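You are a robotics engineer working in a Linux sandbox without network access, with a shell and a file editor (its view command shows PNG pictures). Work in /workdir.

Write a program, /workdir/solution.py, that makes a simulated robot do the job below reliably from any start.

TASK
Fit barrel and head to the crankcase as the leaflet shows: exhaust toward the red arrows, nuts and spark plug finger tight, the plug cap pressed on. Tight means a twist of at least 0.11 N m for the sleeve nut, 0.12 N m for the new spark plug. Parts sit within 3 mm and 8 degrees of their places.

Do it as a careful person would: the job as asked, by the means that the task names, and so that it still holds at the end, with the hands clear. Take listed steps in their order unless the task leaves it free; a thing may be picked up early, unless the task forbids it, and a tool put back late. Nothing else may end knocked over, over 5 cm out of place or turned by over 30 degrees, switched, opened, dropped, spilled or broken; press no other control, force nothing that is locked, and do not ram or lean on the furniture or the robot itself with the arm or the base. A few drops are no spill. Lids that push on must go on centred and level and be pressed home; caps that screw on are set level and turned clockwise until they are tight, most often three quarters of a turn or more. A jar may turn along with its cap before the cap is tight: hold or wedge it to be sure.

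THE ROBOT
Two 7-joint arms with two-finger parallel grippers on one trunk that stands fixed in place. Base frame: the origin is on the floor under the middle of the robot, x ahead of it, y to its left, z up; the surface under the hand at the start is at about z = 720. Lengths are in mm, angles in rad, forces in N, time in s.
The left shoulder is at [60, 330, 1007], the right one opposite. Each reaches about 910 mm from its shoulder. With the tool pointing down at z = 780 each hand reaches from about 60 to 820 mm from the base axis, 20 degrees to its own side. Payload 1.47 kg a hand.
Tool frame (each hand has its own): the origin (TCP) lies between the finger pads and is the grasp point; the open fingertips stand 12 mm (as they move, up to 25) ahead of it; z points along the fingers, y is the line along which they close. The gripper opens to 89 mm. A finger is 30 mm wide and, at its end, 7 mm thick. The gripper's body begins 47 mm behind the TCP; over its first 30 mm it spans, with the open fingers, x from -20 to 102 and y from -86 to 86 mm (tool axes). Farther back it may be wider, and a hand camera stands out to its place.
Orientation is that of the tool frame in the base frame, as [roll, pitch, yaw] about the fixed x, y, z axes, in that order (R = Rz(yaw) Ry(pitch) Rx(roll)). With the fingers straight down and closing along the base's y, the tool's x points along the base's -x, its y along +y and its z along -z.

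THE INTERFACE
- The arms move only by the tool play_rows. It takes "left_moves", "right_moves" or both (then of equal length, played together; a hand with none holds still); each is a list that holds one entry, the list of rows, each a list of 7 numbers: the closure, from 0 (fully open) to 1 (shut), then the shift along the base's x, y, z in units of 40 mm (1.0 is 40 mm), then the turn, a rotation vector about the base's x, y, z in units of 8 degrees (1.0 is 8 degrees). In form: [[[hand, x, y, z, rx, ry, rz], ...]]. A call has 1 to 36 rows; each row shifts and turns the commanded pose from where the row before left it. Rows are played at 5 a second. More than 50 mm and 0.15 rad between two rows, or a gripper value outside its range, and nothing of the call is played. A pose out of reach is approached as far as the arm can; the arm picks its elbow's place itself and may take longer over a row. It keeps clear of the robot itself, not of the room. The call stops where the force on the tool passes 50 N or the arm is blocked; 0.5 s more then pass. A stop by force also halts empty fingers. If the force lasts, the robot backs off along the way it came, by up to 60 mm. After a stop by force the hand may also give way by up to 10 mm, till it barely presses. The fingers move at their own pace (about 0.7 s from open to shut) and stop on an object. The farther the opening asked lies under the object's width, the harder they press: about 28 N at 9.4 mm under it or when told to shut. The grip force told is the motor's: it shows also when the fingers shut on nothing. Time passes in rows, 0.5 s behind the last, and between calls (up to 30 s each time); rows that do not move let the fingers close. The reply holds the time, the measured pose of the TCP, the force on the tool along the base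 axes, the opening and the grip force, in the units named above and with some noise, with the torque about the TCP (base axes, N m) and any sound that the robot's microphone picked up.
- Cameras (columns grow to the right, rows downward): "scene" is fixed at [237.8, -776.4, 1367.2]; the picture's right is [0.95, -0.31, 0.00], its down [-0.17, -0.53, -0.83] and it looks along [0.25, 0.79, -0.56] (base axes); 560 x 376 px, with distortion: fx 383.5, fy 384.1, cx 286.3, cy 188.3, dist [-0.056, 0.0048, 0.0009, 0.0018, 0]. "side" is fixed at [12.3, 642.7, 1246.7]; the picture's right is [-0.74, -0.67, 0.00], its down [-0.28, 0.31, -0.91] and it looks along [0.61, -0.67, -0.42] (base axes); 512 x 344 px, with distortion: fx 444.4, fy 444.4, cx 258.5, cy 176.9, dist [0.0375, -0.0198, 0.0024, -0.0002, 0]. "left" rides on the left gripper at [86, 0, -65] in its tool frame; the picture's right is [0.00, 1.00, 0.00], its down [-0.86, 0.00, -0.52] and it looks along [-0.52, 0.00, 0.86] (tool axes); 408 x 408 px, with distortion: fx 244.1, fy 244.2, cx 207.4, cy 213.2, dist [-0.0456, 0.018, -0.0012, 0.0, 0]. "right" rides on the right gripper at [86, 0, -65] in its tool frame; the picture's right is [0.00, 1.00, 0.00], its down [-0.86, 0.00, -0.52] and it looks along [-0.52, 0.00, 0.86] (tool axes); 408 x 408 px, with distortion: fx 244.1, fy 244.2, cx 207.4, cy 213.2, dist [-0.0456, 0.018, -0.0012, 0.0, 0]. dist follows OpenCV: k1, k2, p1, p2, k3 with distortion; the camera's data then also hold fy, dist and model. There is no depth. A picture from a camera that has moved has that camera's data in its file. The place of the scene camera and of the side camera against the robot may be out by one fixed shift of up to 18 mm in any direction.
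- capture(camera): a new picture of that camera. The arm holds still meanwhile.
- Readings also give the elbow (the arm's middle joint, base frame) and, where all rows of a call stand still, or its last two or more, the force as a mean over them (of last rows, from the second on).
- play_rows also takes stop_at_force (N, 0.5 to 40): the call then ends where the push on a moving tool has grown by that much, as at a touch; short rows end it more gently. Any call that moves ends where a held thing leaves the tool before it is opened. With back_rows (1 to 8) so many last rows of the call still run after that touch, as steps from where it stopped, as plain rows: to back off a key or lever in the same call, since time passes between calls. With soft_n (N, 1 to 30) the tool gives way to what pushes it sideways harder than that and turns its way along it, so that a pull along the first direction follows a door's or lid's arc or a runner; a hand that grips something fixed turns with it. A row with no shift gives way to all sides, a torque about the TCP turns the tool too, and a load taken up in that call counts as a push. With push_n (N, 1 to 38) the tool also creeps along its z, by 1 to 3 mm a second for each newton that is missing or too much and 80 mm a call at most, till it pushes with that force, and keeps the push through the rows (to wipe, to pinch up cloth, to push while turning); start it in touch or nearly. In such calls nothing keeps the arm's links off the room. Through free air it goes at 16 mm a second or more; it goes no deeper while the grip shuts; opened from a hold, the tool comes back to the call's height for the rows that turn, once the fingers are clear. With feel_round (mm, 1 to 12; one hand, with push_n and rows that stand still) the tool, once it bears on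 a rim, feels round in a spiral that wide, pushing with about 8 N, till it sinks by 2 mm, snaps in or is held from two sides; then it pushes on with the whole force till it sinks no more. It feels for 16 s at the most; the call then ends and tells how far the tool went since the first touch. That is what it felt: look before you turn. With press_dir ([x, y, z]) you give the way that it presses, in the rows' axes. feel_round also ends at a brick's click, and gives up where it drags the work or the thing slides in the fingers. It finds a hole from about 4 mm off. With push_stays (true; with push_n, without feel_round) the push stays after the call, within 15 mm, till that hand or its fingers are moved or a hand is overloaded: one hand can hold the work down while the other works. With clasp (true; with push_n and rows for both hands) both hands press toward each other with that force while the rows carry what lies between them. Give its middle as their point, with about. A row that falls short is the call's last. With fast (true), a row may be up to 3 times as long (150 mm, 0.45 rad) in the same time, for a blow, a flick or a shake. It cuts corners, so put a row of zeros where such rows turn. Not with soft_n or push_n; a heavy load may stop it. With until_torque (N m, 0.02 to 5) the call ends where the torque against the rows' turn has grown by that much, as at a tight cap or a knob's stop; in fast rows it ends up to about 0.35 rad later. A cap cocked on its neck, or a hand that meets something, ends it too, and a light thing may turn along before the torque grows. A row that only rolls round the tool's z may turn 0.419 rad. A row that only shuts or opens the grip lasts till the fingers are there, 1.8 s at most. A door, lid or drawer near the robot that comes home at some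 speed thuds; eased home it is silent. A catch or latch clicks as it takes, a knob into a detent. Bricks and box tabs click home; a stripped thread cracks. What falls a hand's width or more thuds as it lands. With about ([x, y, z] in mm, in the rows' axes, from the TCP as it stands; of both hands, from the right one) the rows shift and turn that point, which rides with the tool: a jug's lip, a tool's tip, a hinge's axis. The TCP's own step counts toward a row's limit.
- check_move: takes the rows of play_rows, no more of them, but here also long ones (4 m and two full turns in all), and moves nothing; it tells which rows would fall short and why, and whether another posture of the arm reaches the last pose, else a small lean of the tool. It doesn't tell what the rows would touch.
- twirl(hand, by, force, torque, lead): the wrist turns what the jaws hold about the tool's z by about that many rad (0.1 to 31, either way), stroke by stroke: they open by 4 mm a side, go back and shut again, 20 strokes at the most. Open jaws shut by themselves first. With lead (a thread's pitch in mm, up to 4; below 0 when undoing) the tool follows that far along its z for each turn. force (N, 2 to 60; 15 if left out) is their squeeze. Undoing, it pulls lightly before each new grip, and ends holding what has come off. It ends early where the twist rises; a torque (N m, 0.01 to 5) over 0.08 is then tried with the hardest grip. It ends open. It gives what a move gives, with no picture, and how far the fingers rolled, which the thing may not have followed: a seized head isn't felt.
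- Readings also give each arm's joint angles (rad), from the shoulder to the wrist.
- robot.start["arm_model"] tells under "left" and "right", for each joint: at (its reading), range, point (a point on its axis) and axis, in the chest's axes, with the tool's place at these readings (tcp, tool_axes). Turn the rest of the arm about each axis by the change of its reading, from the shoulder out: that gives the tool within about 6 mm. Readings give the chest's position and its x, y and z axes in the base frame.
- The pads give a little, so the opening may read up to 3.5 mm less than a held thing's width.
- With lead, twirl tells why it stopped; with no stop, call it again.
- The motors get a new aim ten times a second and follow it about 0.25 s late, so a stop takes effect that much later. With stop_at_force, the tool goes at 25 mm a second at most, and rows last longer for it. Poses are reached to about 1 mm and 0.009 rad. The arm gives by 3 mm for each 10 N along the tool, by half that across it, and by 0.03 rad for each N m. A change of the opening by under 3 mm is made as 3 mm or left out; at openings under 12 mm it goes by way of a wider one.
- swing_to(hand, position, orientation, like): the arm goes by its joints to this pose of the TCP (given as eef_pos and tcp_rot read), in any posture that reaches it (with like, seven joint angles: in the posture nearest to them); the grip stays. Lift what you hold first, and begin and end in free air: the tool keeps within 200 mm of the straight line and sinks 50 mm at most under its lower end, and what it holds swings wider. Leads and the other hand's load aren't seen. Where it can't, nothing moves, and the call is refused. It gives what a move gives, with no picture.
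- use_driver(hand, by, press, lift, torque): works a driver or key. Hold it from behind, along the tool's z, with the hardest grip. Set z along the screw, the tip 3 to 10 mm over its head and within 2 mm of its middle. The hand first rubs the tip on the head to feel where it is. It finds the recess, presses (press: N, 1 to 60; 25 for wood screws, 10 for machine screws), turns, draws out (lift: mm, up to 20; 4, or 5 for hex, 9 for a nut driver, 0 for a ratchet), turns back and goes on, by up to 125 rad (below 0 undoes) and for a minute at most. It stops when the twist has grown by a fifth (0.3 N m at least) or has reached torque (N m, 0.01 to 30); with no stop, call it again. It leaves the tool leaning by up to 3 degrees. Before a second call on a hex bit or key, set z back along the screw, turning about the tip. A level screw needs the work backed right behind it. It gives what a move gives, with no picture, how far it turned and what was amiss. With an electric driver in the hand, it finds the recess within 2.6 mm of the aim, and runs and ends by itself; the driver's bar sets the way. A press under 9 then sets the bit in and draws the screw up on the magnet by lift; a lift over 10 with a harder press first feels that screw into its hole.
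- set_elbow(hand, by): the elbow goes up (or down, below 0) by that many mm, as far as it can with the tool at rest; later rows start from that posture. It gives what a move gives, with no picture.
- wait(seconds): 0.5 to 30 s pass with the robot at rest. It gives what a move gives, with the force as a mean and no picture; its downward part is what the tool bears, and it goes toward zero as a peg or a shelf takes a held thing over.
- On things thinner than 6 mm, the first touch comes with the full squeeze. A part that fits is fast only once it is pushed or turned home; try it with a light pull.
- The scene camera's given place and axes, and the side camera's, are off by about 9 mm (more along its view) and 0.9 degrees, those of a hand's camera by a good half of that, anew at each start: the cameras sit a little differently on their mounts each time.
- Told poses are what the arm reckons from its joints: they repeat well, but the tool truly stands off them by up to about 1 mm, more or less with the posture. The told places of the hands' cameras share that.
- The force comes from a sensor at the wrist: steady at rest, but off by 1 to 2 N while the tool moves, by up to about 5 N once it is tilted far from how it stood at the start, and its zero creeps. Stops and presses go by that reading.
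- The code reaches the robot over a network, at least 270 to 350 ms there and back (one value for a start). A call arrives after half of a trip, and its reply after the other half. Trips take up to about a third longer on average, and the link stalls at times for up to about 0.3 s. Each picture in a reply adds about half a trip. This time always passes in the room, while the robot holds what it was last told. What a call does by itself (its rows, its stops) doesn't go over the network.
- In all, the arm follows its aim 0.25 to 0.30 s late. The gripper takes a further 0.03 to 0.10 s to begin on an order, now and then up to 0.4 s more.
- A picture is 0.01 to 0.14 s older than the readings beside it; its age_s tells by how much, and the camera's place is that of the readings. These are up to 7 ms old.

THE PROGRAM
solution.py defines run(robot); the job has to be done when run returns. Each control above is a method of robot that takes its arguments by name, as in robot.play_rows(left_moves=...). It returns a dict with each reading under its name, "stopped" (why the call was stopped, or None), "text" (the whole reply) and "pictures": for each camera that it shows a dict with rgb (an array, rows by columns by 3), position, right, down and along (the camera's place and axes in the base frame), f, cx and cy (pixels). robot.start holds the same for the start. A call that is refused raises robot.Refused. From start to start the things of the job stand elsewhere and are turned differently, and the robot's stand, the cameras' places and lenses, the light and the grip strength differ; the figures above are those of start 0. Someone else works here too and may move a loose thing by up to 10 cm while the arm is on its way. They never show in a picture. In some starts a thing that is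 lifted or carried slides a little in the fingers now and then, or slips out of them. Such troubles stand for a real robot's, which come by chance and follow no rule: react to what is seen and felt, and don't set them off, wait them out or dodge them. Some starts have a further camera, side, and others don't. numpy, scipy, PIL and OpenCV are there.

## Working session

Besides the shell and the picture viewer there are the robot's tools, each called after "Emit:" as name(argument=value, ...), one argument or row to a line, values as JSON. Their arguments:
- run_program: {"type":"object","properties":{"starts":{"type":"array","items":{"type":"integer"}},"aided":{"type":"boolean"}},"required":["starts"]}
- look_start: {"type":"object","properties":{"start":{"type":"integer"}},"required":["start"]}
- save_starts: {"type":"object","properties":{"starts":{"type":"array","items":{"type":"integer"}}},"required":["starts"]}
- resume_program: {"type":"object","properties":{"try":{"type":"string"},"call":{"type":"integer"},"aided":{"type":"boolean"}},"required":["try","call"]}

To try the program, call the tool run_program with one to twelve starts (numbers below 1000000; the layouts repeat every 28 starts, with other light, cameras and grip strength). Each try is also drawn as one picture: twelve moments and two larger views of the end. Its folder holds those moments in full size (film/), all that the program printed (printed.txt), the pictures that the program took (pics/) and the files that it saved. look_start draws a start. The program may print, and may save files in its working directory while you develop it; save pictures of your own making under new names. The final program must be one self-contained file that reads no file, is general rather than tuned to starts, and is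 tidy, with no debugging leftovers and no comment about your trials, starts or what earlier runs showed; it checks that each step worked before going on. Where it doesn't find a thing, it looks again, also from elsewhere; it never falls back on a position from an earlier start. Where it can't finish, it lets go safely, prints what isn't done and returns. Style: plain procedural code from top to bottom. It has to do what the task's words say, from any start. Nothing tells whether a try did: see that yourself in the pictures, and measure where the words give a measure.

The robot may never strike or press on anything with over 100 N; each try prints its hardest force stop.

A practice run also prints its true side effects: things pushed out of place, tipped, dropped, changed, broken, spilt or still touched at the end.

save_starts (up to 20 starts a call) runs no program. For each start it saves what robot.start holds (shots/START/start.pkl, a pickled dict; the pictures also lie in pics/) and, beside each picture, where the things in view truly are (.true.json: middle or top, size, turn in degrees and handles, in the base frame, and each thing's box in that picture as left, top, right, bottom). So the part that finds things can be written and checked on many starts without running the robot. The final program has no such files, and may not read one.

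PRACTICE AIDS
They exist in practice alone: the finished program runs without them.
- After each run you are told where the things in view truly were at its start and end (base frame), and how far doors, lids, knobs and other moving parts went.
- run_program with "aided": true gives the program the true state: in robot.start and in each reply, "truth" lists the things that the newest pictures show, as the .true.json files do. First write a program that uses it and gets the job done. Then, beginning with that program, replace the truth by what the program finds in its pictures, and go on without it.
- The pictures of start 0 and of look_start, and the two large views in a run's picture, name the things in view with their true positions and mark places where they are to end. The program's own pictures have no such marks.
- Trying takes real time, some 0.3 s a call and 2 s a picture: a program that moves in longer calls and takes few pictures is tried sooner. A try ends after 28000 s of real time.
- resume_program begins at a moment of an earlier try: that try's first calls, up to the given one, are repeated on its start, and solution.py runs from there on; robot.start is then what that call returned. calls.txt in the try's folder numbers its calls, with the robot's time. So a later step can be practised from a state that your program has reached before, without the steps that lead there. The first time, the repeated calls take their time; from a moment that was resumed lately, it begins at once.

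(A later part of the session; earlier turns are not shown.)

View /tmp/last12.png

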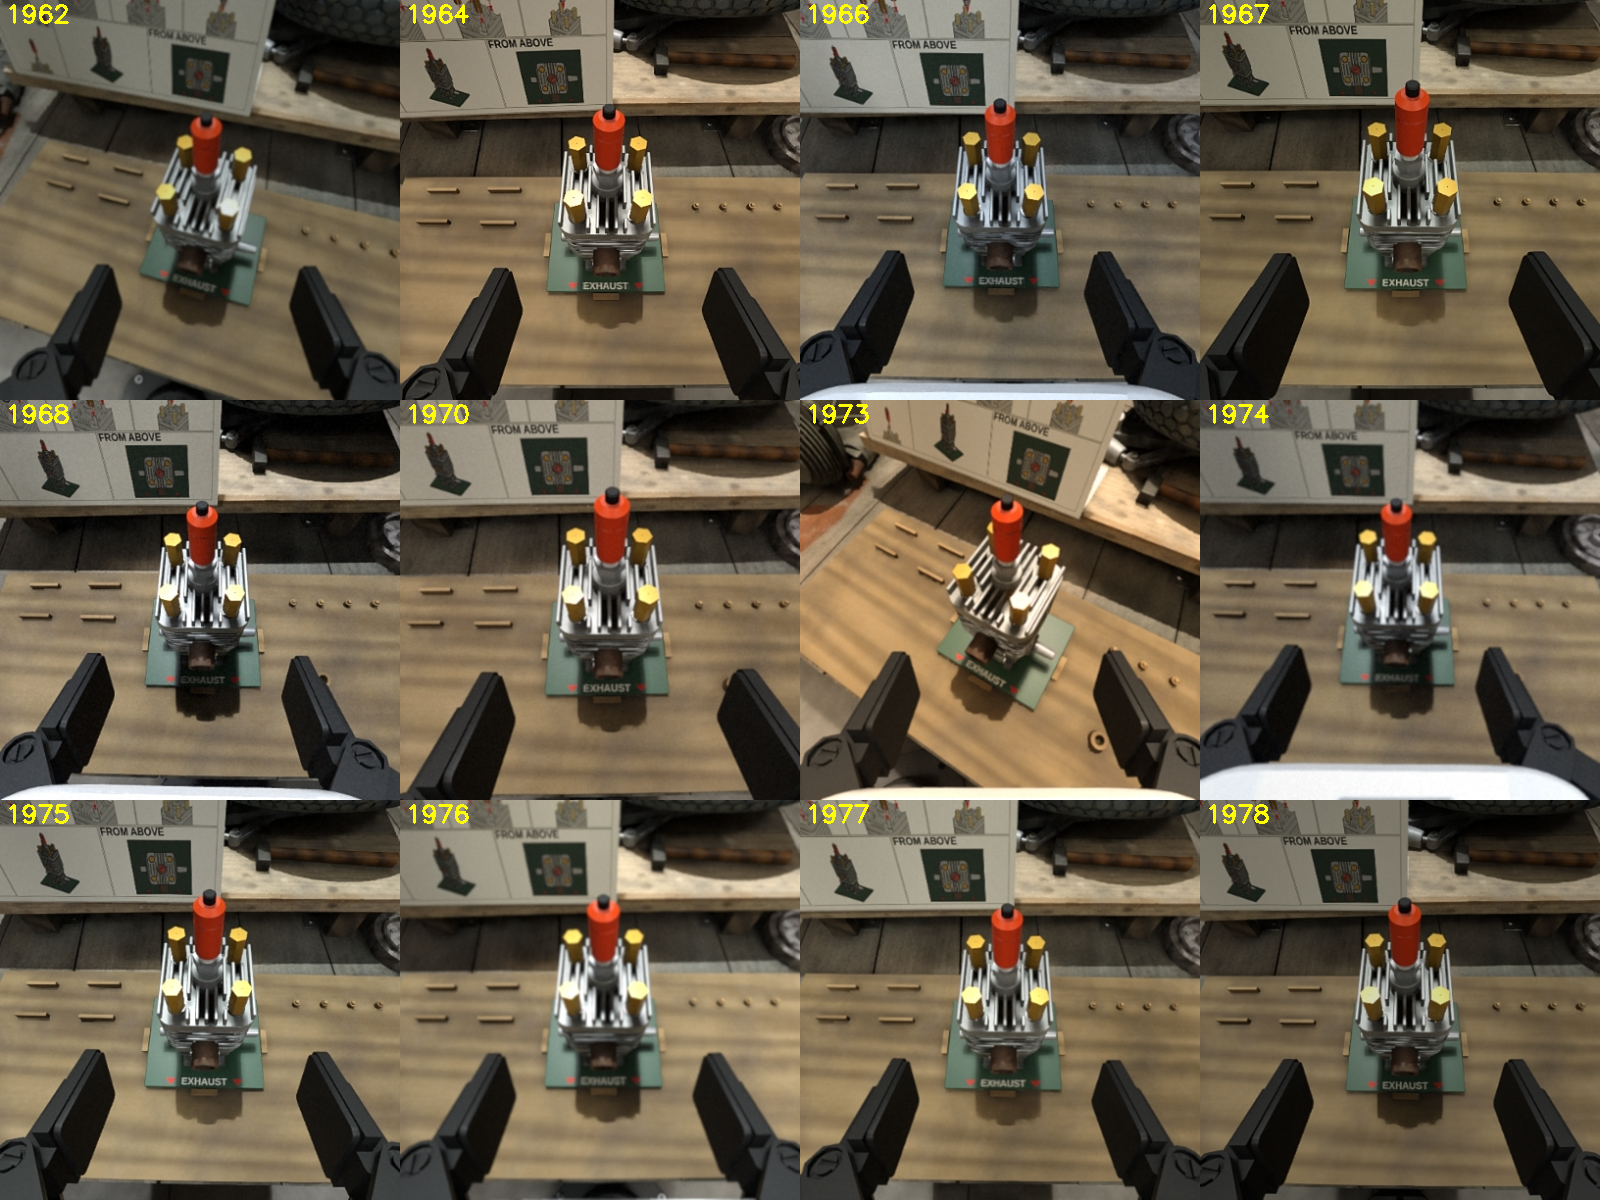

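View /tmp/g1978.png

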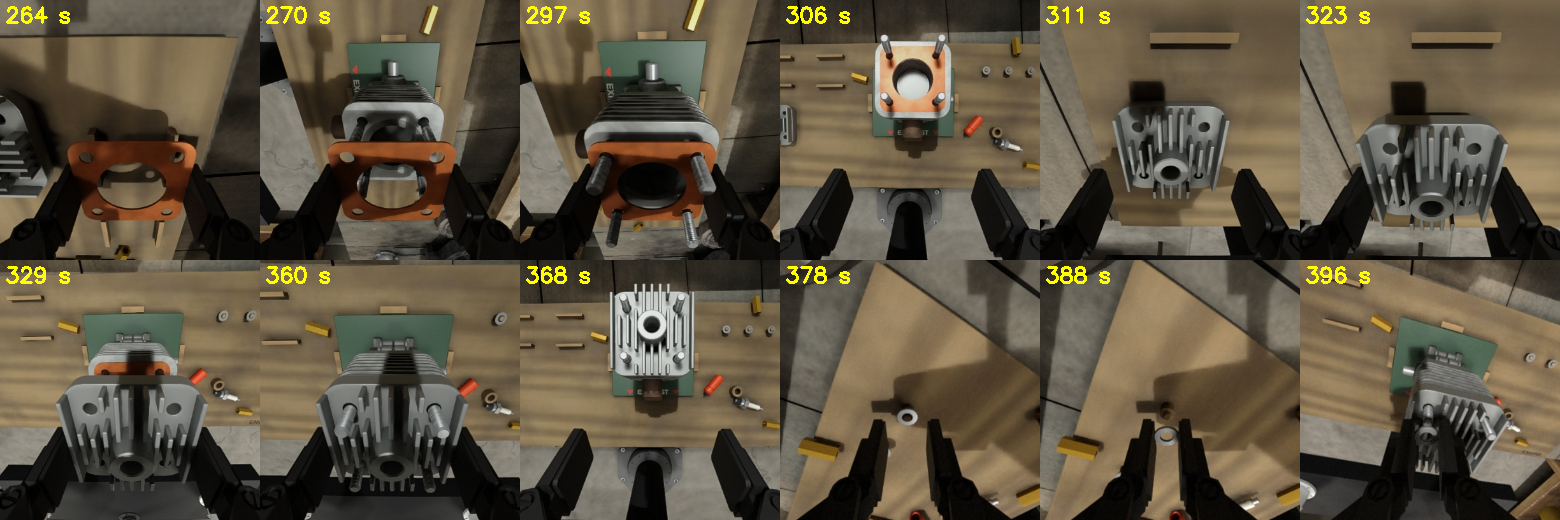

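```bash
cd /workdir && grep -n "tight\|snap" solution.py; n=$(grep -n "did not get tight" solution.py | head -1 | cut -d: -f1); sed -n "$((n-62)),$((n+6))p" solution.py; grep -n -i "start [0-9]\|trial\|earlier run\|debug\|TODO" solution.py
```

```text
434:def find_way(hand, start, goal, balls, blocks, tight):
439:    ways_out = [way_out(hand, q, balls, blocks) if tight else [q] for q in (start, goal)]
445:    stops = np.vstack([start, goal, stops, *ways_out * tight])
450:    while len(checked) < 400 + 800 * tight:
467:    """Takes the arm to posture q (that of pose p, R); it leaves and enters tight places straight up and down."""
939:    """Groups of ways to take a part so as to lay it down better; for a rod they are bred to fit into tight places."""
1710:    """Presses down, harder step by step, till a snap is heard or the force is that high; then eases off."""
1715:        if 'snap' in W['heard'] or stopped or (felt(hand) - zero)[2] > most:
1717:    if 'snap' in W['heard']:
1762:    if 'snap' not in W['heard']:
1763:        raise Trouble('the cap did not snap on')
1772:    """Turns a nut or the plug clockwise, stroke by stroke, until it is tight.
1774:    As the torque's zero drifts, tight means that the reading falls by enough when the jaws let go, or that the
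1824:    raise Trouble('the %s did not get tight' % name)
1904:    if name == 'cap' and 'snap' not in W['heard']:
    if 'snap' not in W['heard']:
        raise Trouble('the cap did not snap on')


def twist(hand, place):
    """The torque on the tool about the upright axis through a place."""
    return W['now'][hand + '_wrist_torque'][2] + np.cross(pose(hand)[0] - place, felt(hand))[2] / 1000


def screw_in(name, place):
    """Turns a nut or the plug clockwise, stroke by stroke, until it is tight.

    As the torque's zero drifts, tight means that the reading falls by enough when the jaws let go, or that the
    hexagon's corners prise the jaws open, which takes more still."""
    top, width, depth, pitch = THREADS[name]
    spot, wide, own = place * [1, 1, 0] + top * UP, 1.155 * width + 7, W['built'][len(W['wanted'])]
    hexagon = own.pop(0)
    try:
        hand, tilt, first, sweep, q = plan_strokes(spot, width, depth)
    finally:
        own.insert(0, hexagon)

    def grip_pose(turned):
        return pinch(spot + pitch * (sweep - turned) / 360 * UP, first - turned, tilt, depth, width)

    def arc(start, end, **guard):
        """Lets the jaws move, then turns the hand round the part; an open hand is first put back on the arc."""
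        count = int(np.ceil(abs(end - start) / (8.4 if tilt else 23.7)))
        p, R = map(np.array, zip(pose(hand), *map(grip_pose, np.linspace(start, end, count + 1))))
        rows = list(zip(np.diff(p, axis=0), rotvec(R[1:] @ R[:-1].transpose(0, 2, 1))))
        rows[0] = tuple(0.7 * part for part in rows[0]) if not gripping(hand) else STILL
        return play(hand, [STILL] + rows + [STILL] * 2, **guard)

    p, R = grip_pose(0)
    go(hand, q, p + 30 * UP, R, wide)
    settle(hand, np.zeros(3), p + 24 * UP, R, 0.6)
    if slide(hand, pose(hand)[0][2] - p[2], 30, 5) > 2:
        raise Trouble('the fingers did not get round the %s' % name)
    turned, skewed = 0, False
    for done in range(0, 14 * 360, sweep):
        zero, pull, creeps, flat = twist(hand, spot), felt(hand), 3 * (skewed or done > 8 * 360), False
        for step in range(32):
            if turned > (sweep + 16 if creeps else sweep - 2):
                break
            W['asked'][hand] = width - 12
            stopped = arc(turned, turned + 3) if creeps else arc(turned, sweep, until_torque=0.13)
            if not gripping(hand):
                raise Trouble('the %s is not in the fingers' % name)
            turned = (first - heading(pose(hand)[1][:, 0]) + 60) % 360 - 60
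            torque, span = twist(hand, spot), opening(hand) / width
            prised, flat, skewed = flat and span > 1.07, flat or span < 1.035, span > 1.05
            if prised or (creeps or not stopped) and torque - zero > FINGER_TIGHT + 0.02:
                jaws(hand, wide)
                zero, flat = twist(hand, spot), False
                if prised or torque - zero > FINGER_TIGHT:
                    return shift(hand, 30 * UP, step=10)
            creeps = max(creeps - 1, 2 * bool(stopped), skewed or torque - zero > 0.1) * (step < 24)
        spot += 0.08 * (felt(hand) - pull) * [1, 1, 0]
        start = (turned + 30 * (span > 1.09) + 5) % 60 - 5
        W['asked'][hand] = wide
        arc(turned, start)
        turned = start
    raise Trouble('the %s did not get tight' % name)


# Of each threaded part: the height of its hexagon's top when home, its width, how deep it is gripped, its pitch.
THREADS = {'nut': (952.4, 14, 10.5, 1.25), 'plug': (957, 21, 9, 1.25)}
FINGER_TIGHT = 0.17
GRIP_PRESS = 22
```

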